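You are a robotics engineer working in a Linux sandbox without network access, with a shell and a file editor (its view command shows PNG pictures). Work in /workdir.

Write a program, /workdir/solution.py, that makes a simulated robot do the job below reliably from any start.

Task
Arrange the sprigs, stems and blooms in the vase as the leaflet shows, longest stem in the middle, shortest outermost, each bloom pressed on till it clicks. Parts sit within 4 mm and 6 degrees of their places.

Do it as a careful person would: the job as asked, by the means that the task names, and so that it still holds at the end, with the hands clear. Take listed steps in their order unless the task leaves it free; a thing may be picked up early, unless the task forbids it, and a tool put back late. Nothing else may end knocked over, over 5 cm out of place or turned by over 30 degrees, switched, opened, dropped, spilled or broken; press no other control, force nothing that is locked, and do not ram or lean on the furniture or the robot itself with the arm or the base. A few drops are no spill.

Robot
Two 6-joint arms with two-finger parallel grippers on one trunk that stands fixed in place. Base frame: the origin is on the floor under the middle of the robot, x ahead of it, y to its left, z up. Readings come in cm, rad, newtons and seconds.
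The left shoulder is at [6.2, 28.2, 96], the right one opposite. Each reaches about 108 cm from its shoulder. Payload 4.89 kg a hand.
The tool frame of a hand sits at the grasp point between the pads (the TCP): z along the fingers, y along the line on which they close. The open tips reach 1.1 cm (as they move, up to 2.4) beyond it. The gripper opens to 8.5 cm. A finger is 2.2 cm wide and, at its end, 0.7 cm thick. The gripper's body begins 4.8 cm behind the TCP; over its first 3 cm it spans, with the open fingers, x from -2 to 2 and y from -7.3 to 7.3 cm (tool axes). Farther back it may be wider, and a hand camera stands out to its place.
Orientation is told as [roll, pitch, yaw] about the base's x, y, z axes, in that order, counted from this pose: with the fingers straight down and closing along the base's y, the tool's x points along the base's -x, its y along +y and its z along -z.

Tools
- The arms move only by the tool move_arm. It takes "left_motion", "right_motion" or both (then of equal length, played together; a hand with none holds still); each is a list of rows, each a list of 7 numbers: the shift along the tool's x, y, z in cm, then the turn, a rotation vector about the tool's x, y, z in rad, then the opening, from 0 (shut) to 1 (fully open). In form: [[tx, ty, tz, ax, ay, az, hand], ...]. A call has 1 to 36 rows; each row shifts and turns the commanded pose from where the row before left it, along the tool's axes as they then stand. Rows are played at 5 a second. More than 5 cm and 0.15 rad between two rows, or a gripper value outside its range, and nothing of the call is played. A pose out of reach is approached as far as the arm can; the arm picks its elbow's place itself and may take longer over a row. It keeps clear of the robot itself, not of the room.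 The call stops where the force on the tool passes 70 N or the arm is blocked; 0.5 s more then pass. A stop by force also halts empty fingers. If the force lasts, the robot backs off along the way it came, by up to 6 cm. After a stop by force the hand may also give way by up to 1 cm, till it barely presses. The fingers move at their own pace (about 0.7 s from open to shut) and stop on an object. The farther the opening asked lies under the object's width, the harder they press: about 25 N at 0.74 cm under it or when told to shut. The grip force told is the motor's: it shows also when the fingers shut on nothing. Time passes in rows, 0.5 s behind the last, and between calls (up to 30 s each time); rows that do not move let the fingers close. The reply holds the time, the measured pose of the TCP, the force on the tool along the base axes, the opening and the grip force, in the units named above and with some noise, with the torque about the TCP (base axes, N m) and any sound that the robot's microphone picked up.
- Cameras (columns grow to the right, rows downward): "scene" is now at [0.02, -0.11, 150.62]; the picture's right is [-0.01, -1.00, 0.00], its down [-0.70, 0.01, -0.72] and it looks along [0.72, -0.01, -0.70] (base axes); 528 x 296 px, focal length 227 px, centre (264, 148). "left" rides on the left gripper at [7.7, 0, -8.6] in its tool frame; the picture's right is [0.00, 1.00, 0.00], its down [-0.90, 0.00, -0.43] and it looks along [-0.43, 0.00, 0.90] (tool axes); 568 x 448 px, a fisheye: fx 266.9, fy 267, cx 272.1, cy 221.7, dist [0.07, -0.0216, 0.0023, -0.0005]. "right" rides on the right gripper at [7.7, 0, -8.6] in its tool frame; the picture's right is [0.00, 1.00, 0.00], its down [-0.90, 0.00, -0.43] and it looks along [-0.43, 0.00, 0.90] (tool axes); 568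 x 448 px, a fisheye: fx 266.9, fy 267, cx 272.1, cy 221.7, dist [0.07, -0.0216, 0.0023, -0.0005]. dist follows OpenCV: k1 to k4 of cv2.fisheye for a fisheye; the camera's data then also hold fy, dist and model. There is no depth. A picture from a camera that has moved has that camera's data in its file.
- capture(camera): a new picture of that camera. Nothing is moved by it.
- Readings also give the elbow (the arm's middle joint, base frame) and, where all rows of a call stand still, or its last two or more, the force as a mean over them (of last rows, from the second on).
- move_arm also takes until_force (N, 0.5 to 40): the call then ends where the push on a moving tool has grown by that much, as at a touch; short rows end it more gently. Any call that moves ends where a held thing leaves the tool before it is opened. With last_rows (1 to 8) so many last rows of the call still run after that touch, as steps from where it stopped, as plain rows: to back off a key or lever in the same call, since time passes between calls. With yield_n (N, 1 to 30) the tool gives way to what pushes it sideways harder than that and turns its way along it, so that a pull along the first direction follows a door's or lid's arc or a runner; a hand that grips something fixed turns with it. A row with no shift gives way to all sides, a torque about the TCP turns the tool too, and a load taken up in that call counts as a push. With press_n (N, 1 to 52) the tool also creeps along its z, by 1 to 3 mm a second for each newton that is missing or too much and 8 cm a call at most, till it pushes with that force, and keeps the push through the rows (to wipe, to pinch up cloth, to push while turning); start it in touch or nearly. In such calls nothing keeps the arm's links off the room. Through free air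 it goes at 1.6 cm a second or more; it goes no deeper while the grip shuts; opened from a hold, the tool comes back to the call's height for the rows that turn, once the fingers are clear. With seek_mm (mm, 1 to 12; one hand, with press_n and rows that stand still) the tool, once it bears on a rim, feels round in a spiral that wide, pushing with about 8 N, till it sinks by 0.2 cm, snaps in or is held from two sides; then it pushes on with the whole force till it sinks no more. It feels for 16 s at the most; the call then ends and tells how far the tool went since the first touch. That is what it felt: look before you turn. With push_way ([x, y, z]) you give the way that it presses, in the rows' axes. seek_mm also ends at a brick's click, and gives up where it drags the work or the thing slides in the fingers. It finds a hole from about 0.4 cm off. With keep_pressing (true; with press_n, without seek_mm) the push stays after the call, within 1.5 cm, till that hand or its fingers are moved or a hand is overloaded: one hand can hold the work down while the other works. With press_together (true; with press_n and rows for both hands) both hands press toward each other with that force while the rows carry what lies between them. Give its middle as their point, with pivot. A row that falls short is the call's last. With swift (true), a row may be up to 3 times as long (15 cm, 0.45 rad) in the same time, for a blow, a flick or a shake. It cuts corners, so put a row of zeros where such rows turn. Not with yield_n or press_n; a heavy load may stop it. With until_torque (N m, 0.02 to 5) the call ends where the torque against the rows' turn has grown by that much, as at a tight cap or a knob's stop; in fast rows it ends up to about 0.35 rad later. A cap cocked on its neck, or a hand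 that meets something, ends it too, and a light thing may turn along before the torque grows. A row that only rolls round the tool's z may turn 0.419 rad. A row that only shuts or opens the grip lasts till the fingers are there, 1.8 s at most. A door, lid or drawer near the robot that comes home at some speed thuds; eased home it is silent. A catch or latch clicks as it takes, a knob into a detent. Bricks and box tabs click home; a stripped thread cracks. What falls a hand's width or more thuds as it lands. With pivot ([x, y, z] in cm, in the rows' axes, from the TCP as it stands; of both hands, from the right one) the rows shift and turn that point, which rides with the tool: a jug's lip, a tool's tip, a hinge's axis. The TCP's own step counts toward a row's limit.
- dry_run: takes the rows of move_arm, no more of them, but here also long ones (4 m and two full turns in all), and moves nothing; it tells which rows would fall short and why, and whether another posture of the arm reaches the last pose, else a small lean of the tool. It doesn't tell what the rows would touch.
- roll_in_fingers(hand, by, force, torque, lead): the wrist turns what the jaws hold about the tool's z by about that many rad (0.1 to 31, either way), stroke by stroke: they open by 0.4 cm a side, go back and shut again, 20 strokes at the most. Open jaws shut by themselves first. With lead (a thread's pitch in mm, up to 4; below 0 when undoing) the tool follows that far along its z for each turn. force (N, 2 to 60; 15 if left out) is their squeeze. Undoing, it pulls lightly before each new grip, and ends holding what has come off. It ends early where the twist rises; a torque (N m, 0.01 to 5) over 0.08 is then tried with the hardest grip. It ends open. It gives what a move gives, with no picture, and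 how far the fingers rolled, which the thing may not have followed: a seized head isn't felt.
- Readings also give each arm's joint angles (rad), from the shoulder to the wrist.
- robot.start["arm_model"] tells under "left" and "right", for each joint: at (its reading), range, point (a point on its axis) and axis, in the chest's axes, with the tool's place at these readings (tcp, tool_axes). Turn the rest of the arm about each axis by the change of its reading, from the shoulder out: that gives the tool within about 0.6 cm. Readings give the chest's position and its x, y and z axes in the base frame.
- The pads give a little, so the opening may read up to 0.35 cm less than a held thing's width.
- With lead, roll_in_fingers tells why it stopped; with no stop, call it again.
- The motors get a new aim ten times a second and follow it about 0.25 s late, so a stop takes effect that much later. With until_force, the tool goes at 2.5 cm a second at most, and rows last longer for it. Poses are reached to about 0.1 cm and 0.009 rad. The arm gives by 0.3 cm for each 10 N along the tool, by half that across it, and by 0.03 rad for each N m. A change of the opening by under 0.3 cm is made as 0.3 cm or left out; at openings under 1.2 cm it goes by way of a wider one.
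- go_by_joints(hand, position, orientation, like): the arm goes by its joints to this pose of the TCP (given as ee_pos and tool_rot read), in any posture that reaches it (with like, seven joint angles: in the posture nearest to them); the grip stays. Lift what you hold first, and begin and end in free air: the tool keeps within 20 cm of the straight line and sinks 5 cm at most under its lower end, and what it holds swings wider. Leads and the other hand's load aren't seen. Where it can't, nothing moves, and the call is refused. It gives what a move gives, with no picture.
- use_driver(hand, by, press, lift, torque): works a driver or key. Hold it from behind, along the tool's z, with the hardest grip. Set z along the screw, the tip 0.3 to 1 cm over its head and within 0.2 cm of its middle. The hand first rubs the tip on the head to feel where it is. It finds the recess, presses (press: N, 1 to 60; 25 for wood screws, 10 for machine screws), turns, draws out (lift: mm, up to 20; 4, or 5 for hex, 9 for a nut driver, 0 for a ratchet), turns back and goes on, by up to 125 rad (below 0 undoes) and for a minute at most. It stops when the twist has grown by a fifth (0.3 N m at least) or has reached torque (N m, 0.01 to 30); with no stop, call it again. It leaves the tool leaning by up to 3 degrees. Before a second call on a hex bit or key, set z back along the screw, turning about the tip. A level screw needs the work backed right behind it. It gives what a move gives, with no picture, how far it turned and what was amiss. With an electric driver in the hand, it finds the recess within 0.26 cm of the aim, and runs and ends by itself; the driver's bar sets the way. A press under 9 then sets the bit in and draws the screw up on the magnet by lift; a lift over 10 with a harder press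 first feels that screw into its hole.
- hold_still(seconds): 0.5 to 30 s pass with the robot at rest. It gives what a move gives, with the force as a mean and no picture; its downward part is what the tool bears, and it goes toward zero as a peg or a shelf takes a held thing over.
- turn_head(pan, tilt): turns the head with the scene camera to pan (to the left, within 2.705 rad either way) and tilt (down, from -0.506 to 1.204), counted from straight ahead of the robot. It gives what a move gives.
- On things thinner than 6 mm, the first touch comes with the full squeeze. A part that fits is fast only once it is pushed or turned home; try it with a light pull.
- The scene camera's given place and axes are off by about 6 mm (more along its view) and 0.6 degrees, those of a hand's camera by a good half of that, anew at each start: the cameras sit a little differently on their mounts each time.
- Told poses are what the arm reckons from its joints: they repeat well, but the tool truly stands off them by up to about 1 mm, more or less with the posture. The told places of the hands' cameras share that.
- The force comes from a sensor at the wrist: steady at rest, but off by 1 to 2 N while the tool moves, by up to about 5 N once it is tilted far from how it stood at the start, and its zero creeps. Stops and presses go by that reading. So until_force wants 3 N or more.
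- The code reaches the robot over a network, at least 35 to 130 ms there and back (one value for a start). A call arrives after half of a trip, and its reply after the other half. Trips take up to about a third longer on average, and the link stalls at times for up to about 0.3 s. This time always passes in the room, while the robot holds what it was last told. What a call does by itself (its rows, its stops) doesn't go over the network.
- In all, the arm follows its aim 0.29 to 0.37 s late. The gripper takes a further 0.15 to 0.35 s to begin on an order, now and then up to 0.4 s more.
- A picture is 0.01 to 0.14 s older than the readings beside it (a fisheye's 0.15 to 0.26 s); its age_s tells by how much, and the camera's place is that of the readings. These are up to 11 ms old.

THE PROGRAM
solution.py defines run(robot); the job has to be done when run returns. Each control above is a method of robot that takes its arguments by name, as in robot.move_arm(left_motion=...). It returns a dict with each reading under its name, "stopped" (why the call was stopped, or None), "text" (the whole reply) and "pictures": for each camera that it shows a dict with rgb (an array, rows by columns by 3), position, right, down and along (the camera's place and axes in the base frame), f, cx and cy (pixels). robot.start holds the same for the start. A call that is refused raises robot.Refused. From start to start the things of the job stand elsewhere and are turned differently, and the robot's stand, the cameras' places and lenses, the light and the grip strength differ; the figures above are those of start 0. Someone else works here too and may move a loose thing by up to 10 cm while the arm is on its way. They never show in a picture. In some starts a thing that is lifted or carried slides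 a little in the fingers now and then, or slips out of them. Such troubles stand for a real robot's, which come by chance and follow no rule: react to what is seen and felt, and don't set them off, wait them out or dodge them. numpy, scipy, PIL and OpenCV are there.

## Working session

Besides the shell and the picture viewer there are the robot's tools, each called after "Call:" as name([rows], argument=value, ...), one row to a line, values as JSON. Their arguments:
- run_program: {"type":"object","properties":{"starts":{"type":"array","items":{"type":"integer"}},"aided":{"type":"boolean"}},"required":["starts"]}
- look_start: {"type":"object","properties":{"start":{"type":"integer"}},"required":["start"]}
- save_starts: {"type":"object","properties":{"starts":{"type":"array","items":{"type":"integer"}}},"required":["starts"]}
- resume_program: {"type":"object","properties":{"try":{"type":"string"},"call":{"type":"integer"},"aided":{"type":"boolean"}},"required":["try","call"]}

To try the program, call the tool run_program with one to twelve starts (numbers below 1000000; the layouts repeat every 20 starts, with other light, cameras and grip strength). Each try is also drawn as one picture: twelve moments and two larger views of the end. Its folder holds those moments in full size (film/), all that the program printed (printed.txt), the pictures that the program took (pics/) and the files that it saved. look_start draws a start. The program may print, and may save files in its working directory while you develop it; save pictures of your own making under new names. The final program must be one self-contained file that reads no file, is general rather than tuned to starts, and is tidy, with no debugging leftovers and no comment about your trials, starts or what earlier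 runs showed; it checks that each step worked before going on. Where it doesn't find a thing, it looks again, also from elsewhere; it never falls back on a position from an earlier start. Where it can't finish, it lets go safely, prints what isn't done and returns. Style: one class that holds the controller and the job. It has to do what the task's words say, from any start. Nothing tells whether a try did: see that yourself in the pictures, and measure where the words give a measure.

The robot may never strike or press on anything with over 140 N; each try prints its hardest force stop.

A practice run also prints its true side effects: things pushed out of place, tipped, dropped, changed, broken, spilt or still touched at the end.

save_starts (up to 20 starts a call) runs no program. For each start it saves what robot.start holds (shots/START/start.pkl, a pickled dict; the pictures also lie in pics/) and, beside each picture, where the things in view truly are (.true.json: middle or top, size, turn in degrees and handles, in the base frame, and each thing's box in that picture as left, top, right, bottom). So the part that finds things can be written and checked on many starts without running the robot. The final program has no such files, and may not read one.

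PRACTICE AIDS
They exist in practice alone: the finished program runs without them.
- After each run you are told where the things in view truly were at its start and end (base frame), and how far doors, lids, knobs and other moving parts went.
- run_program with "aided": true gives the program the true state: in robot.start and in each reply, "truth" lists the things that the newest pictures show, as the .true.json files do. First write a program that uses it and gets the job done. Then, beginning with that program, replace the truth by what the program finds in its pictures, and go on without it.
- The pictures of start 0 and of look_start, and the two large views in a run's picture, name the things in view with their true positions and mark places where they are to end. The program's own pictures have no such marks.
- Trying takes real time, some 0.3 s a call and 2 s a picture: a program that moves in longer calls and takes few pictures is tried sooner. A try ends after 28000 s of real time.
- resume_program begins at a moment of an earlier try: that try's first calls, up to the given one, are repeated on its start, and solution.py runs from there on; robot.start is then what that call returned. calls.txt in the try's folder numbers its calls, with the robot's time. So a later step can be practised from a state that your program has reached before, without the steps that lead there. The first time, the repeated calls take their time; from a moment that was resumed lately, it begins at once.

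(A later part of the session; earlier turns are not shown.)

```bash
cd /workdir; cat src/50_rod* src/52_bloom* src/55_parts*
```

```text
    # ---------------------------------------------------------------- measuring stems and stalks

    def trace_rod(self, view, frame, span, reach, ends, radius=ROD_RADIUS):
        """Follows a green rod between two heights of its frame, up to `reach` from where it is expected.

        Gives rays (direction, height on the rod or None) that meet the rod's axis; `ends` lists the heights
        at which the green stops, each with the way it goes on from there.
        """
        cell = 0.04
        foot, axis, eye = frame[:3, 3], frame[:3, 2], view.frame[:3, 3]
        if np.linalg.norm(np.cross(axis, unit(foot - eye))) < 0.35:
            return []
        side = unit(np.cross(axis, foot - eye))
        step = min(0.25, np.ptp(span) / 8)
        heights = np.arange(*span, step)
        heights = heights[self.open_to(view, foot + heights[:, None] * axis)]
        if len(heights) < 4:
            return []

        def strip(at, line, across):
            middles = foot + at[:, None] * axis + np.polyval(line, at)[:, None] * side
            return self.sample(view, view.green, middles[:, None] + across[:, None] * side)

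        def profiles(line, across):
            return np.mean([strip(heights + nudge, line, across) for nudge in (-step / 3, 0, step / 3)], axis=0)

        width = int(2 * radius / cell) | 1
        across = np.arange(-int(reach / cell) - width, int(reach / cell) + width + 1) * cell
        band = ndimage.uniform_filter1d(profiles([0, 0], across), width, axis=1)
        ridge = band - 0.5 * (np.roll(band, width, 1) + np.roll(band, -width, 1))
        ridge = np.clip(np.minimum(ridge, band), -10, 25)
        share = (heights - heights[0]) / np.ptp(heights)
        columns = np.arange(width, len(across) - width)
        cells = np.rint(columns[:, None, None] * (1 - share) + columns[:, None] * share).astype(int)
        scores = ridge[np.arange(len(heights)), cells].mean(-1)
        scores -= 0.8 * np.abs(across[columns, None] - across[columns]) / max(np.ptp(heights) / 4, 1)
        best = np.unravel_index(scores.argmax(), scores.shape)
        line = np.polyfit(heights[[0, -1]], across[columns[list(best)]], 1)

        half = int((radius + 0.3) / cell)
        rows = profiles(line, np.arange(-half, half + 1) * cell)
        core = rows[:, half - 3:half + 4].mean(1)
        rises = [core - flank[:, :3].mean(1) for flank in (rows, rows[:, ::-1])]
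        reaches = [np.clip(1 - (core[:, None] - flank[:, :half]) / np.maximum(rise, 1e-3)[:, None], 0, 1).sum(1) * cell
                   for flank, rise in zip((rows, rows[:, ::-1]), rises)]
        clean = (np.minimum(*rises) > np.maximum(5, 0.45 * core)) & (np.abs(sum(reaches) - 2 * radius) < 0.16)
        if clean.sum() < max(4, 0.3 * len(heights)):
            return []
        used, off = heights[clean], (reaches[1] - reaches[0])[clean] / 2
        line = line + least_squares(lambda x: np.polyval(x, used) - off, [0, 0], loss="cauchy", f_scale=0.02).x

        def ray(height):
            return unit(foot + height * axis + np.polyval(line, height) * side - eye)

        found = [(ray(used[0]), None), (ray(used[-1]), None)]
        level = np.median(core[clean])
        for height, onward in ends:
            at = height + onward * np.arange(-2 * reach, 2 * reach, cell)
            rows = strip(at, line, np.arange(-half, half + 1) * cell)
            green = rows[:, half - 3:half + 4].mean(1) - np.minimum(rows[:, :3].mean(1), rows[:, -3:].mean(1)).clip(0)
            cut = np.cumsum((np.minimum(green, level) - 0.45 * level)[::-1])[::-1].argmax()
            sharp = 6 <= cut < len(at) - 6 and green[cut - 6:cut - 3].mean() < 0.3 * level < green[cut + 3:cut + 6].mean()
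            if sharp and self.open_to(view, foot + np.outer(at[cut] + onward * np.array([-0.55, -0.2, 0.15]), axis)).all():
                slant = abs(unit(foot + height * axis - eye) @ axis)
                found.append((ray(at[cut] + onward * 0.7 * radius * slant / np.sqrt(1 - slant ** 2)), height))
        return found

    @staticmethod
    def nudged(frame, x, pivot=0.0):
        """A part's frame, shifted by x[:3] and tipped by x[3:5] about a height on its axis."""
        tip = turn([x[3], x[4], 0])
        return frame @ pose(tip, np.asarray(x[:3]) + pivot * (UP - tip[:, 2]))

    @staticmethod
    def ray_misses(frame, traces):
        """By how much rays miss a part's axis, or their heights on it."""
        foot, axis = frame[:3, 3], frame[:3, 2]
        misses = []
        for eye, ray, height in traces:
            if height is None:
                misses.append((foot - eye) @ unit(np.cross(axis, ray)))
            else:
                misses.append(0.4 * (foot + height * axis - eye) @ unit(axis - (axis @ ray) * ray))
        return np.array(misses)

    @staticmethod
    def crosswise(traces):
        """Whether the traces of several views show a rod from different sides."""
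        normals = [unit(np.cross(trace[0][1], trace[1][1])) for trace in traces if trace]
        return any(np.linalg.norm(np.cross(a, b)) > 0.3 for a in normals for b in normals)

    def pad_trace(self, hand):
        """A trace like a camera's, which tells that a held rod lies midway between the pads."""
        frame = self.frame_held(hand)
        eye = frame[:3, 3] + 20 * np.cross(self.tool(hand)[:3, 1], frame[:3, 2])
        return [(eye, unit(carry(frame, height * UP) - eye), None) for height in (0, STALK)]

    def align_rod(self, views, frame, span, ends, needed=None, holder=None):
        """A rod's frame as the views show it, or None if they don't agree on one or miss the end that is needed."""
        for width in (1.2, 0.5):
            traces = [[(view.frame[:3, 3], *ray) for ray in self.trace_rod(view, frame, span, width, ends)]
                      for view in views if np.linalg.norm(view.frame[:3, 3] - frame[:3, 3]) < 50]
            if holder and not self.crosswise(traces):
                traces.append(self.pad_trace(holder))
            if not self.crosswise(traces):
                return None
            traces = sum(traces, [])
            fit = least_squares(lambda x: np.r_[self.ray_misses(self.nudged(frame, x), traces), 0.01 * x],
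                                np.zeros(5), loss="soft_l1", f_scale=0.05)
            frame = self.nudged(frame, fit.x)
        agreed = np.abs(fit.fun[:-5]) < 0.2
        seen = needed is None or any(height == needed for (_, _, height), good in zip(traces, agreed) if good)
        return frame if seen and agreed.mean() > 0.85 else None

    def measure_rod(self, views, frame, name, holder=None):
        """The frame of a sprig or stem that is near a given one, or None."""
        top = STALK if name == "sprig" else LENGTHS[name] - PIN
        return self.align_rod(views, frame, (0.3, top - 0.2), [(0.0, 1)] + [(top, -1)] * (name != "sprig"), None, holder)

    # ---------------------------------------------------------------- measuring blooms

    @staticmethod
    def cup_points(frame, normals):
        """The points of a bloom's cup that lie farthest along the normals."""
        axis = frame[:3, 2]
        outward = unit(normals - np.outer(normals @ axis, axis))
        points = frame[:3, 3] + CUP[:, :1, None] * axis + CUP[:, 1:, None] * outward
        return points[(points * normals).sum(-1).argmax(0), np.arange(len(normals))]

    def cup_planes(self, view, colour, middle):
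        """The normals of planes through the eye that touch the patches of a colour near a point."""
        eye = view.frame[:3, 3]
        sight = line_frame(eye, unit(middle - eye))[:3, :3]
        rays = self.rays(view, np.argwhere(np.abs(self.silhouette(view, colour) + 0.5) < 0.3)[:, ::-1]) @ sight
        rays = rays[rays[:, 2] > np.cos(3.7 / np.linalg.norm(middle - eye))]
        if len(rays) < 20 or np.linalg.norm(middle - eye) > 50:
            return np.zeros((0, 3))
        around = turn(np.outer(np.arange(24) * np.pi / 12, UP))[:, :2, 0]
        reach = (rays[:, :2] / rays[:, 2:] @ around.T).max(0) + 0.5 / view.lens["f"]
        return unit(np.c_[around, -reach]) @ sight.T

    def fit_bloom(self, views, planes, frame, traces=()):
        """The frame in which a bloom touches the planes and its neck meets the traces, and the cup's misses."""
        planes = [normals[self.open_to(view, self.cup_points(frame, normals))] for view, normals in zip(views, planes)]
        if sum(len(normals) > 3 for normals in planes) < 2:
            return None, None
        eyes = np.repeat([view.frame[:3, 3] for view in views], list(map(len, planes)), axis=0)
        normals = np.vstack(planes)

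        def misses(x):
            bloom = self.nudged(frame, x, CUP_MIDDLE)
            cup = ((self.cup_points(bloom, normals) - eyes) * normals).sum(1) + x[5]
            return np.r_[cup, 5 * self.ray_misses(bloom, traces), x * [0.02, 0.02, 0.02, 0.1, 0.1, 1]]

        fit = least_squares(misses, np.zeros(6), loss="soft_l1", f_scale=0.08, xtol=1e-3, ftol=1e-3)
        return self.nudged(frame, fit.x, CUP_MIDDLE), np.abs(fit.fun[:len(normals)])

    def measure_bloom(self, views, colour, frame, any_way=False, neck_needed=False):
        """The frame of a bloom near a given one, or None. With `any_way` its axis is not known beforehand."""
        middle = carry(frame, CUP_MIDDLE * UP)
        planes = [self.cup_planes(view, colour, middle) for view in views]
        tilt, heading = combinations((1.0, 2.1), np.arange(6) * np.pi / 3)
        axes = np.vstack([np.c_[np.sin(tilt) * np.cos(heading), np.sin(tilt) * np.sin(heading), np.cos(tilt)], UP, -UP])
        best = np.inf, None
        for axis in axes if any_way else [frame[:3, 2]]:
            bloom, misses = self.fit_bloom(views, planes, line_frame(middle - CUP_MIDDLE * axis, axis))
            if bloom is not None:
                neck = carry(bloom, 0.4 * UP)[None]
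                gaps = [np.fmin(self.beyond(view, "green", neck)[0], 0.3) for view in views if self.open_to(view, neck)[0]
                        and angle(unit(view.frame[:3, 3] - neck[0]), bloom[:3, 2]) > 1.15]
                cost = np.minimum(misses, 0.4).mean() + 0.3 * sum(gaps) / len(views)
                best = min(best, (cost, bloom), key=lambda option: option[0])
        frame, necks = best[1], []
        for reach in (0.7, 0.3):
            if frame is None:
                return None
            necks = [[(view.frame[:3, 3], *ray) for ray in self.trace_rod(view, frame, (0.1, 0.8), reach, [(0.0, 1)], NECK_RADIUS)]
                     for view in views if np.linalg.norm(view.frame[:3, 3] - middle) < 25]
            frame, misses = self.fit_bloom(views, planes, frame, sum(necks, []))
        log('   bloom', round(best[0], 3), [len(n) for n in necks], None if frame is None else (round(np.median(misses), 3), len(misses), self.ray_misses(frame, sum(necks, []))))
        if frame is None or np.median(misses) > 0.2 or (neck_needed and not self.crosswise(necks)):
            return None
        return frame

    # ---------------------------------------------------------------- finding loose parts

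    @staticmethod
    def silhouette(view, colour):
        """How many pixels each pixel lies outside the patches of a colour; inside them, below zero."""
        if colour not in view.outside:
            mask = view.labels == list(COLOURS).index(colour)
            if colour != "green":
                patches, _ = ndimage.label(ndimage.binary_fill_holes(view.labels > 0))
                shares = np.bincount(patches.ravel(), mask.ravel()) / np.bincount(patches.ravel())
                mask = ndimage.binary_fill_holes(ndimage.binary_opening(mask, iterations=1))
                mask = (mask & (shares[patches] > 0.12)) | (shares[patches] > 0.6)
            view.outside[colour] = np.where(mask, 0.5 - cv2.distanceTransform(np.uint8(mask), cv2.DIST_L2, 5),
                                            cv2.distanceTransform(np.uint8(~mask), cv2.DIST_L2, 5).clip(max=999) - 0.5)
        return view.outside[colour]

    def beyond(self, view, colour, points):
        """How far points lie outside a colour's patches in a view, in cm; NaN where the view can't tell."""
        at = self.pixels(view, points)
        far = np.linalg.norm(points - view.frame[:3, 3], axis=-1)
        gaps = ndimage.map_coordinates(self.silhouette(view, colour), at.T[::-1], order=1) * far / view.lens["f"]
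        behind = (ndimage.map_coordinates(view.labels, at.T[::-1], order=0) >= 0) & (gaps > 0.1)
        return np.where(self.in_picture(view.lens, at) & (far < 50) & ~behind, gaps, np.nan)

    def hull(self, views, colour, points, slack):
        """Those points that nearly all views show in a colour, and how deep in its patches they lie."""
        gaps = np.array([self.beyond(view, colour, points) for view in views])
        likely = ((gaps < slack).sum(0) >= 2) & (self.from_box(np.insert(points, 3, 0.5, -1), *self.leaflet) > 0)
        points, gaps = points[likely], gaps[:, likely]
        for view, row in zip(views, gaps):
            row[~self.open_to(view, points)] = np.nan
        hits, misses = gaps < slack, gaps >= slack
        eyes = np.array([view.frame[:3, 3] for view in views])
        spread = 1 - np.linalg.norm((unit(eyes[:, None] - points) * hits[..., None]).sum(0), axis=1) / hits.sum(0).clip(1)
        keep = (hits.sum(0) >= 3) & (3 * misses.sum(0) <= hits.sum(0)) & (spread > 0.02)
        return points[keep], -np.where(hits, gaps, 0).sum(0)[keep] / (hits | misses).sum(0)[keep]

    def coarse_grid(self):
        spans = (*WORKPLACE.T, (self.table + 0.45, self.table + TALLEST))
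        return np.transpose(combinations(*[np.arange(*span, 0.9) for span in spans]))

    def spot_bloom(self, views, colour):
        """The frame of a loose bloom, or None."""
        points, depth = self.hull(views, colour, self.coarse_grid(), 0.0)
        if not len(points) or depth.max() < 0.7:
            return None
        near = np.linalg.norm(points - points[depth.argmax()], axis=1) < 2
        middle = np.average(points[near], 0, depth[near] ** 2)
        return self.measure_bloom(views, colour, line_frame(middle - CUP_MIDDLE * UP, UP), any_way=True)

    def spot_rods(self, views):
        """The sprigs and stems that aren't known yet, each as its name (None if unclear) and its frame."""
        points, _ = self.hull(views, "green", self.coarse_grid(), 0.8)
        points = (points[:, None] + np.transpose(combinations(*[(-0.3, 0, 0.3)] * 3))).reshape(-1, 3)
        points = points[self.between(np.insert(points, 3, 0.5, -1)[:, None], self.standing_balls()) > 0]
        points, depth = self.hull(views, "green", points, 0.05)
        marks, rods, taken = np.arange(-18, 18, 0.3), [], np.vstack([np.zeros(3), self.standing_balls()[:, :3]])
        while len(points) > 25:
            merit = np.minimum(depth, 0.25) + 0.1
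            a, b = points[self.random.choice(len(points), (2, 40000), p=merit / merit.sum())]
            apart = np.flatnonzero(np.abs(np.linalg.norm(a - b, axis=1) - 5.5) < 2.5)[:2500]
            if not len(apart):
                break
            lines = a[apart, None] + marks[:, None] * unit(b - a)[apart, None]
            off, nearest = cKDTree(points).query(lines, distance_upper_bound=0.45)
            runs = self.middle_runs(off < 0.45, 5)
            best = (runs * np.r_[merit, 0][nearest] * np.maximum(0.9 - off, 0)).sum(1).argmax()
            line = lines[best, runs[best]]
            if len(line) < 18:
                break
            name, frame = self.fit_rod(views, line)
            rest = distances(points, line).min(1) > 0.8
            heights = np.arange(0, LENGTHS.get(name, 6.0) - PIN, 0.3)
            axis = carry(frame, np.outer(heights, UP))
            if np.median(distances(axis, taken).min(1)) > 1:
                rods.append((name, frame))
                if name:
                    taken = np.vstack([taken, axis])
                    rest &= (distances(points, axis) > np.where((heights > 7.5) & (name == "sprig"), 2.4, 1.2)).all(1)
            log('rod', line[0], line[-1], len(line) * .3, name, len(rods))
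            points, depth = points[rest], depth[rest]
        return rods

    @staticmethod
    def middle_runs(rows, bridge):
        """Of each row of truth values, the run through its middle, with short breaks bridged."""
        runs, _ = ndimage.label(ndimage.binary_closing(rows, np.ones((1, bridge))), [[0, 0, 0], [1, 1, 1], [0, 0, 0]])
        return (runs > 0) & (runs == runs[:, rows.shape[1] // 2, None])

    def fit_rod(self, views, line):
        """The name (None if unclear) and the frame of the sprig or stem that lies about a line of points."""
        rough, half = line_frame(line.mean(0), unit(line[-1] - line[0])), np.linalg.norm(line[-1] - line[0]) / 2
        frame = self.align_rod(views, rough, (-half, half), [])
        frame = rough if frame is None else frame
        marks = np.arange(-15, 15, 0.1)
        points, depth = self.hull(views, "green", carry(frame, np.outer(marks, UP)), 0.0)
        girth = np.zeros(len(marks))
        girth[np.rint(((points - frame[:3, 3]) @ frame[:3, 2] - marks[0]) / 0.1).astype(int)] = depth + 1e-3
        run = self.middle_runs(girth[None] > 0, 25)[0]
        marks, girth = marks[run], girth[run]
        unclear = None, frame @ pose(position=-3 * UP)
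        if len(marks) < 60:
            return unclear
        log('   ', frame is rough, marks[[0, -1]], girth[::5])
        if np.sort(girth)[-10] < 0.33:
            name = min(("short", "medium", "long"), key=lambda name: abs(LENGTHS[name] - PIN - np.ptp(marks)))
            green = LENGTHS[name] - PIN
            fits = frame is not rough and abs(np.ptp(marks) - green) < 0.9
            return (name, frame @ pose(position=(marks.mean() - green / 2) * UP)) if fits else unclear
        steep = abs(frame[2, 2]) > 0.9
        way = np.sign(frame[2, 2] if steep else girth @ (marks - marks.mean()))
        foot, axis = carry(frame, marks[0 if way > 0 else -1] * UP), way * frame[:3, 2]
        if steep:
            foot = foot + axis * (self.table + BOARD_TOP - foot[2]) / axis[2]
        return "sprig", line_frame(foot, axis)
```

```bash
cd /workdir; cat src/60_track* src/70_plan*
```

```text
    # ---------------------------------------------------------------- keeping track of the parts

    def loose(self):
        """The parts that are neither placed nor held."""
        return [part for part in self.parts if not part.placed and part.in_hand is None]

    def agreement(self, views, part, frame, lean=0.0):
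        """The share of a part's points that the views show in its colour; NaN if too few are in sight."""
        fits = []
        for view in views:
            if part.kind == "bloom":
                middle = carry(frame, CUP_MIDDLE * UP)
                sight = line_frame(middle, unit(middle - view.frame[:3, 3]))[:3, :3]
                normals = turn(np.outer(np.arange(12) * np.pi / 6, UP))[:, :, 0] @ sight.T
                points = middle + 0.8 * (self.cup_points(frame, normals) - middle)
            else:
                points = carry(frame, np.outer(np.arange(0.4, part.length - (1.8 if part.kind == "sprig" else 1.2), 0.5), UP))
            gaps = self.beyond(view, part.name if part.kind == "bloom" else "green", points)
            usable = self.open_to(view, points) & np.isfinite(gaps) & (np.linalg.norm(points - view.frame[:3, 3], axis=1) < 38)
            fits += list((gaps < 0.12 + lean * (points[:, 2] - self.table - 4.5))[usable])
        return np.mean(fits) if len(fits) >= 5 else np.nan

    def pin_first(self, views, frame, name):
        """A stem's frame, turned round if its pale pin is at the other end; None if the views don't tell."""
        green = LENGTHS[name] - PIN
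        frames = frame, line_frame(carry(frame, green * UP), -frame[:3, 2])
        marks = []
        for option in frames:
            axis, ridges = option[:3, 2], []
            middles = carry(option, np.outer(green + np.linspace(0.35, 0.75, 5), UP))
            for view in views:
                sight = middles[2] - view.frame[:3, 3]
                if np.linalg.norm(sight) < 40 and abs(unit(sight) @ axis) < 0.7 and self.open_to(view, middles).all():
                    across = np.outer([-0.55, -0.4, -0.06, 0.06, 0.4, 0.55], unit(np.cross(axis, sight)))
                    left, core, right = self.sample(view, view.rgb, middles[:, None] + across).reshape(5, 3, 2, 3).mean((0, 2))
                    steps = np.array([core - left, core - right]) @ np.array([[0.05, 0.05, 0.05], [0.5, 0.5, -1]]).T
                    ridges.append(np.maximum(steps.min(0), -steps.max(0)).clip(0).sum())
            marks.append(np.mean(ridges) if len(ridges) >= 2 else np.nan)
        log('   pin', name, np.array(marks))
        return frames[np.argmax(marks)] if np.max(marks) > 1.8 * np.min(marks) + 0.7 else None

    def measure_held(self, views, hand):
        """The frame of a held part as the views show it, or None."""
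        part = self.held[hand]
        if part.kind == "bloom":
            return self.measure_bloom(views, part.name, self.frame_held(hand))
        return self.measure_rod(views, self.frame_held(hand), part.name, hand)

    @staticmethod
    def forget(part):
        """Takes a part for lost near its last place."""
        part.placed, part.last_seen, part.frame = False, carry(part.frame, part.length / 2 * UP), None

    def forget_moved(self, views, parts):
        """Forgets the places of those parts that the views show not to be there. Tells whether there were any."""
        moved = [part for part in parts if part.frame is not None and self.agreement(views, part, part.frame) < 0.7]
        for part in moved:
            log('   moved', part.name, part.frame[:3, 3], self.agreement(views, part, part.frame))
            self.forget(part)
        return bool(moved)

    def identify(self, views):
        """Finds missing parts in the views. Gives the places of things that the views leave in doubt."""
        missing = [part for part in self.loose() if part.frame is None]
        found = [(part.name, self.spot_bloom(views, part.name)) for part in missing if part.kind == "bloom"]
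        if any(part.kind != "bloom" for part in missing):
            found += self.spot_rods(views)
        doubtful, unclear = [], []
        for name, rough in found:
            if rough is None:
                continue
            part = next((part for part in missing if part.name == name and part.frame is None), None)
            if part is None:
                unclear.append(carry(rough, 3 * UP))
                continue
            frame = rough if part.kind == "bloom" else self.measure_rod(views, rough, name)
            if frame is not None and part.kind == "stem":
                frame = self.pin_first(views, frame, name)
            log('   found', name, rough[:3, 3], rough[:3, 2], None if frame is None else (frame[:3, 3], frame[:3, 2], self.agreement(views, part, frame)))
            if frame is None or not self.agreement(views, part, frame) > 0.8:
                doubtful.append(carry(rough, 3 * UP))
            elif part.kind == "bloom" and frame[2, 2] > 0.97:
                part.frame = line_frame(carry(frame, CUP_MIDDLE * UP) - CUP_MIDDLE * UP, UP)
            else:
                part.frame = frame
        return doubtful + unclear[:2] * any(part.frame is None and part.kind != "bloom" for part in missing)

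    def look_over(self, spot, half, count=3):
        """Views from above of a square of the table, taken by the hand on that side."""
        corners = half * np.array([[-1, -1, 0], [-1, 1, 0], [1, -1, 0], [1, 1, 0], [0, 0, 0]]) + [*spot[:2], self.table + 1]
        points = np.vstack([corners, corners + 0.6 * half * UP])
        hands = HANDS if spot[1] > 4 else HANDS[::-1]
        for hand in hands:
            if not self.held[hand] and self.park(OTHER[hand]):
                views = self.look(hand, points, count, (45, 60, 80), (16 + half, 20 + half), without=self.parts, apart=0.7)
                if len(views) > count / 2:
                    return views
        return []

    def search(self, spots, views=()):
        """Looks at the spots, then over the whole table, till the places of all loose parts are known."""
        views, doubtful, tried = list(views), [], np.zeros((1, 3))
        middles = [self.vase[:3, 3]] + [board[0][0][:3, 3] for board in self.boards.values()]
        further = middles + [middle + by for middle in middles for by in (16 * AHEAD, 0.5 * (middle - middles[0]))
                             if np.any(by)]
        spots = list(spots)
        self.unexplored = max(self.unexplored, LYING)
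        for _ in range(14):
            doubtful = [spot for spot in doubtful if (distances(spot[None], tried) < 3).sum() < 2]
            if spots or not doubtful:
                if not spots + further:
                    break
                new = self.look_over((spots or further).pop(0), 12)
            else:
                tried = np.vstack([tried, doubtful[0]])
                new = self.look_over(doubtful[0], 5)
            if new:
                self.forget_moved(new, self.loose())
                views = views[-18:] + new
            if views and not spots:
                self.spot_boards(views)
                doubtful = self.identify(views)
                if all(part.frame is not None for part in self.loose()):
                    break
        self.unexplored = 0.0

    def explore(self):
        """Finds the vase, the boards, the leaflet and the parts. Tells whether the job can begin."""
        for hand in HANDS:
            self.set_gap(hand, IDLE_GAP)
        views = self.find_vase() or self.find_vase()
        if not views:
            return False
        leaflet_found = False
        for ahead, aside in ((5, 28), (14, 22), (-4, 36)):
            for side in (-1, 1):
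                views += self.look_over(self.vase[:3, 3] + [ahead, side * aside, 0], 12, 2)
            boards_found = self.spot_boards(views)
            leaflet_found = leaflet_found or self.spot_leaflet(views)
            if boards_found and leaflet_found:
                break
        if boards_found:
            self.search([self.boards[name][0][0][:3, 3] for name in ("stems", "blooms")], views)
        return boards_found

    # ---------------------------------------------------------------- planning grips

    @staticmethod
    def width(part):
        return 4.82 if part.kind == "bloom" else 2.6 if part.by_leaves else 2 * ROD_RADIUS

    def grips(self, part):
        """Ways to hold a part, as its poses in the tool's frame, how awkward each is and how insecure."""
        slants = np.radians(np.arange(-120, 121, 15))
        if part.kind == "bloom":
            height, slant, depth = combinations([2.7], np.radians(np.arange(-165, 181, 15)), (0.6, 1.1))
            cost = np.where(np.abs(slant) < 1.7, 0.8 * np.abs(slant) + 0.3 * (1.1 - depth), np.inf)
        elif part.by_leaves:
            height, slant, depth = combinations((8.6, 9.1, 9.6), slants, (1.2, 1.7, 2.1, 2.5))
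            cost = np.abs(np.cos(slant)) + 0.5 * depth + 0.5 * np.abs(height - 9.1)
        elif part.kind == "sprig":
            height, slant, depth = combinations((1.3, 2.2, 3.2, 4.0, 4.6, 5.2), slants, (1.2, 1.8, 2.1))
            cost = 0 * depth
        else:
            middle = part.length / 2
            heights = 2.0, middle - 2, middle + 2, part.length - 2.6, part.length - 1.8
            height, slant, depth = combinations(heights, slants, (1.3, 1.8, 2.15))
            cost = 0.5 * np.abs(slant)
        axes = turn(np.outer(slant, LEFT)) * [-1, 1, -1]
        grips = pose(axes, depth[:, None] * UP - height[:, None] * axes[:, :, 2])
        balls = np.array([self.part_balls(part, grip) for grip in grips])
        free = self.between(balls, self.hand_balls(self.width(part) + JAW_PLAY * part.by_leaves)) > -0.12
        insecure = np.interp(depth, (1.3, 1.8, 2.1), (0, 0.4, 3)) * (not part.by_leaves)
        return grips[free], cost[free], insecure[free]

    @staticmethod
    def around(frame, grips, count=24):
        """The tool's poses on a part, for each grip and each turn about the part's axis."""
        turns = pose(turn(np.outer(np.arange(count) * 2 * np.pi / count, UP)))
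        return frame @ turns @ np.linalg.inv(grips)[:, None]

    def stage_costs(self, hand, part, stages):
        """What it costs to pass through stages (tool poses, finger gap, least clearance, clearance wished)."""
        shape = stages[0][0].shape[:-2]
        joints = [self.inverse(hand, tools) for tools, *_ in stages]
        steady = np.abs(np.array(joints) - joints[0]).max((0, 2)) < 1.0
        cost = np.where(steady, self.strain(joints[0]), np.inf)
        for (_, gap, least, wished), angles in zip(stages, joints):
            live = np.isfinite(cost)
            if live.any():
                balls = self.arm_balls(hand, angles[live], gap, load=False)
                room = self.from_things(balls, [part])
                far = np.minimum(self.from_things(balls[:, :14], [part]), self.from_things(balls[:, -14:], [part]))
                tight = 2 * np.maximum(wished - room, 0) + 8 * np.maximum(0.12 - room, 0)
                stretch = np.maximum(0.55 - angles[live, 2], 0)
                cost[live] += np.where((room > least) & (far > 0.8), tight + stretch, np.inf)
        return cost.reshape(shape)

    def best_hand(self, part, stages, extra):
        """The least cost of such stages with an extra cost for each pose, the hand, and the index of the pose."""
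        tools, options = stages[0][0], []
        for hand in HANDS:
            far = np.nan_to_num(np.abs(self.inverse(hand, tools) - self.joints(hand)).max(1)).reshape(tools.shape[:-2])
            costs = self.stage_costs(hand, part, stages) + extra + 0.2 * far
            options.append((costs.min(), hand, np.unravel_index(costs.argmin(), costs.shape)))
        return min(options)

    @staticmethod
    def backed(tools, by):
        return shifted(tools, -by * tools[..., :3, 2])

    def pick_costs(self, hand, part, grips):
        tools = self.around(part.frame, grips, 48)
        closed, opened = self.width(part), self.width(part) + JAW_PLAY
        return tools, self.stage_costs(hand, part, [
            (tools, closed, -0.12, 0.3), (tools, opened, -0.18, 0.5), (self.backed(tools, 2.5), opened, 0.1, 0.6),
            (self.backed(tools, APPROACH), opened, 0.6, 1.0), (shifted(tools, 2 * UP), closed, 0.0, 0.3),
            (shifted(tools, LIFT * UP), closed, 0.3, 0.5)])

    def put_costs(self, hand, part, grips, mouth, count=24):
        """The tool's poses that bring a part to its mouth, and their costs."""
        tools = self.around(mouth, grips, count)
        closed, opened = self.width(part), self.width(part) + JAW_PLAY / 2
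        stages = [(shifted(tools, rise * UP), closed, 0.15, 0.7) for rise in np.linspace(-STROKES[part.kind], HOVER, 4)]
        stages += [(self.backed(stages[0][0], back), opened, 0.1, 0.7) for back in (0, 2.5, APPROACH)]
        crossing = np.maximum(tools[..., 1, 2] * (1 if hand == "left" else -1), 0)
        return tools, self.stage_costs(hand, part, stages) + 1.5 * crossing

    def meetings(self, part, giving, takings):
        """The taker's poses in the giver's frame for each of its grips, and how far the hands keep apart."""
        relative = self.around(giving, takings, 12)
        closed, opened = self.hand_balls(self.width(part)), self.hand_balls(self.width(part) + JAW_PLAY)
        flat = relative.reshape(-1, 4, 4)
        room = np.full(len(flat), np.inf)
        for taker, back, giver in ((opened, 0, opened), (opened, 2.5, closed), (opened, APPROACH, closed),
                                   (closed, 0, opened - [0, 0, 2.5, 0]), (closed, 0, opened - [0, 0, APPROACH, 0])):
            live = room > 0.3
            places = carry(self.backed(flat[live], back), taker[:, :3])
            balls = np.concatenate([places, np.broadcast_to(taker[:, 3:], places.shape[:2] + (1,))], -1)
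            room[live] = np.minimum(room[live], self.between(balls, giver))
        return relative, room.reshape(relative.shape[:2])

    def takings(self, part, giving, grips, put_costs):
        """The best poses, in the giver's frame, for a hand that takes a part over to put it, and their costs."""
        best = np.argsort(put_costs)[:min(np.isfinite(put_costs).sum(), 60)]
        relative, room = self.meetings(part, giving, grips[best])
        costs = np.where(room > 0.3, put_costs[best, None] + 2 * np.maximum(1 - room, 0), np.inf).ravel()
        best = np.argsort(costs)[:min(np.isfinite(costs).sum(), 40)]
        return relative.reshape(-1, 4, 4)[best], costs[best]

    def meeting_place(self, giver, part, relative, costs):
        """A posture for the giver, low over the table, in which the other hand reaches one of the relative poses."""
        count = 9000
        places = self.random.uniform([62, -20, self.table + 12], [92, 32, self.table + 32], (count, 3))
        tools = pose(Rotation.random(count, random_state=self.random).as_matrix(), places)
        middles = carry(tools @ part.in_hand, part.length / 2 * UP)
        giving = self.inverse(giver, tools)
        usable = np.isfinite(giving[:, 0] + self.inverse(giver, self.backed(tools, APPROACH))[:, 0]) & (self.over_table(middles) > 2)
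        tools, giving, middles = tools[usable], giving[usable], middles[usable]
        takers = tools[:, None] @ relative
        taking, waiting = (self.inverse(OTHER[giver], poses).reshape(len(tools), -1, 6)
                           for poses in (takers, self.backed(takers, APPROACH)))
        over_vase = self.from_box(np.c_[middles[:, :2], 0 * middles[:, :2] + [self.table + 1, 0]], *self.boxes()[-1]) < 7
        place_costs = self.strain(giving) + 0.2 * np.abs(giving - self.joints(giver)).max(1)
        total = costs + self.strain(taking) + (place_costs + 0.03 * (middles[:, 2] - self.table) + 0.7 * over_vase)[:, None]
        total[~(np.abs(taking - waiting).max(-1) < 1)] = np.inf
        for index in np.argsort(total, axis=None)[:min(np.isfinite(total).sum(), 1500)]:
            row, column = np.unravel_index(index, total.shape)
            arms = [self.arm_balls(giver, giving[row]), self.arm_balls(OTHER[giver], waiting[row, column], FULL_GAP / 3)]
            if (min(self.from_things(arm)[0] for arm in arms) > 2 * MARGIN
                    and min(self.between(arm[:, :14], other)[0] for arm, other in (arms, arms[::-1])) > 2 * MARGIN):
                return giving[row]
        return None

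    def plan_pick(self, part):
        """The cheapest way to a part's place: its cost, and the hand and the tool's pose that pick the part."""
        grips, awkward, insecure = self.grips(part)
        part.grips = grips
        part.put_costs = {hand: awkward + insecure + (0 if part.by_leaves else self.put_costs(hand, part, grips, self.mouth_of(part))[1].min(1))
                          for hand in HANDS}
        picks = []
        for hand in HANDS:
            tools, costs = self.pick_costs(hand, part, grips)
            costs += insecure[:, None] + self.random.uniform(0, 0.05, costs.shape)
            picks += [(row.min(), hand, index, tools[index, row.argmin()]) for index, row in enumerate(costs)]
        best = min(((cost + part.put_costs[hand][index], hand, tool) for cost, hand, index, tool in picks), key=lambda way: way[0])
        for cost, hand, index, tool in sorted(picks, key=lambda pick: pick[0])[:30]:
            onward = part.put_costs[OTHER[hand]]
            if cost + HAND_OVER_COST + onward.min() < best[0] - 0.1:
                cost += HAND_OVER_COST + self.takings(part, grips[index], grips, onward)[1].min(initial=np.inf)
                best = min(best, (cost, hand, tool), key=lambda way: way[0])
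        return best
```

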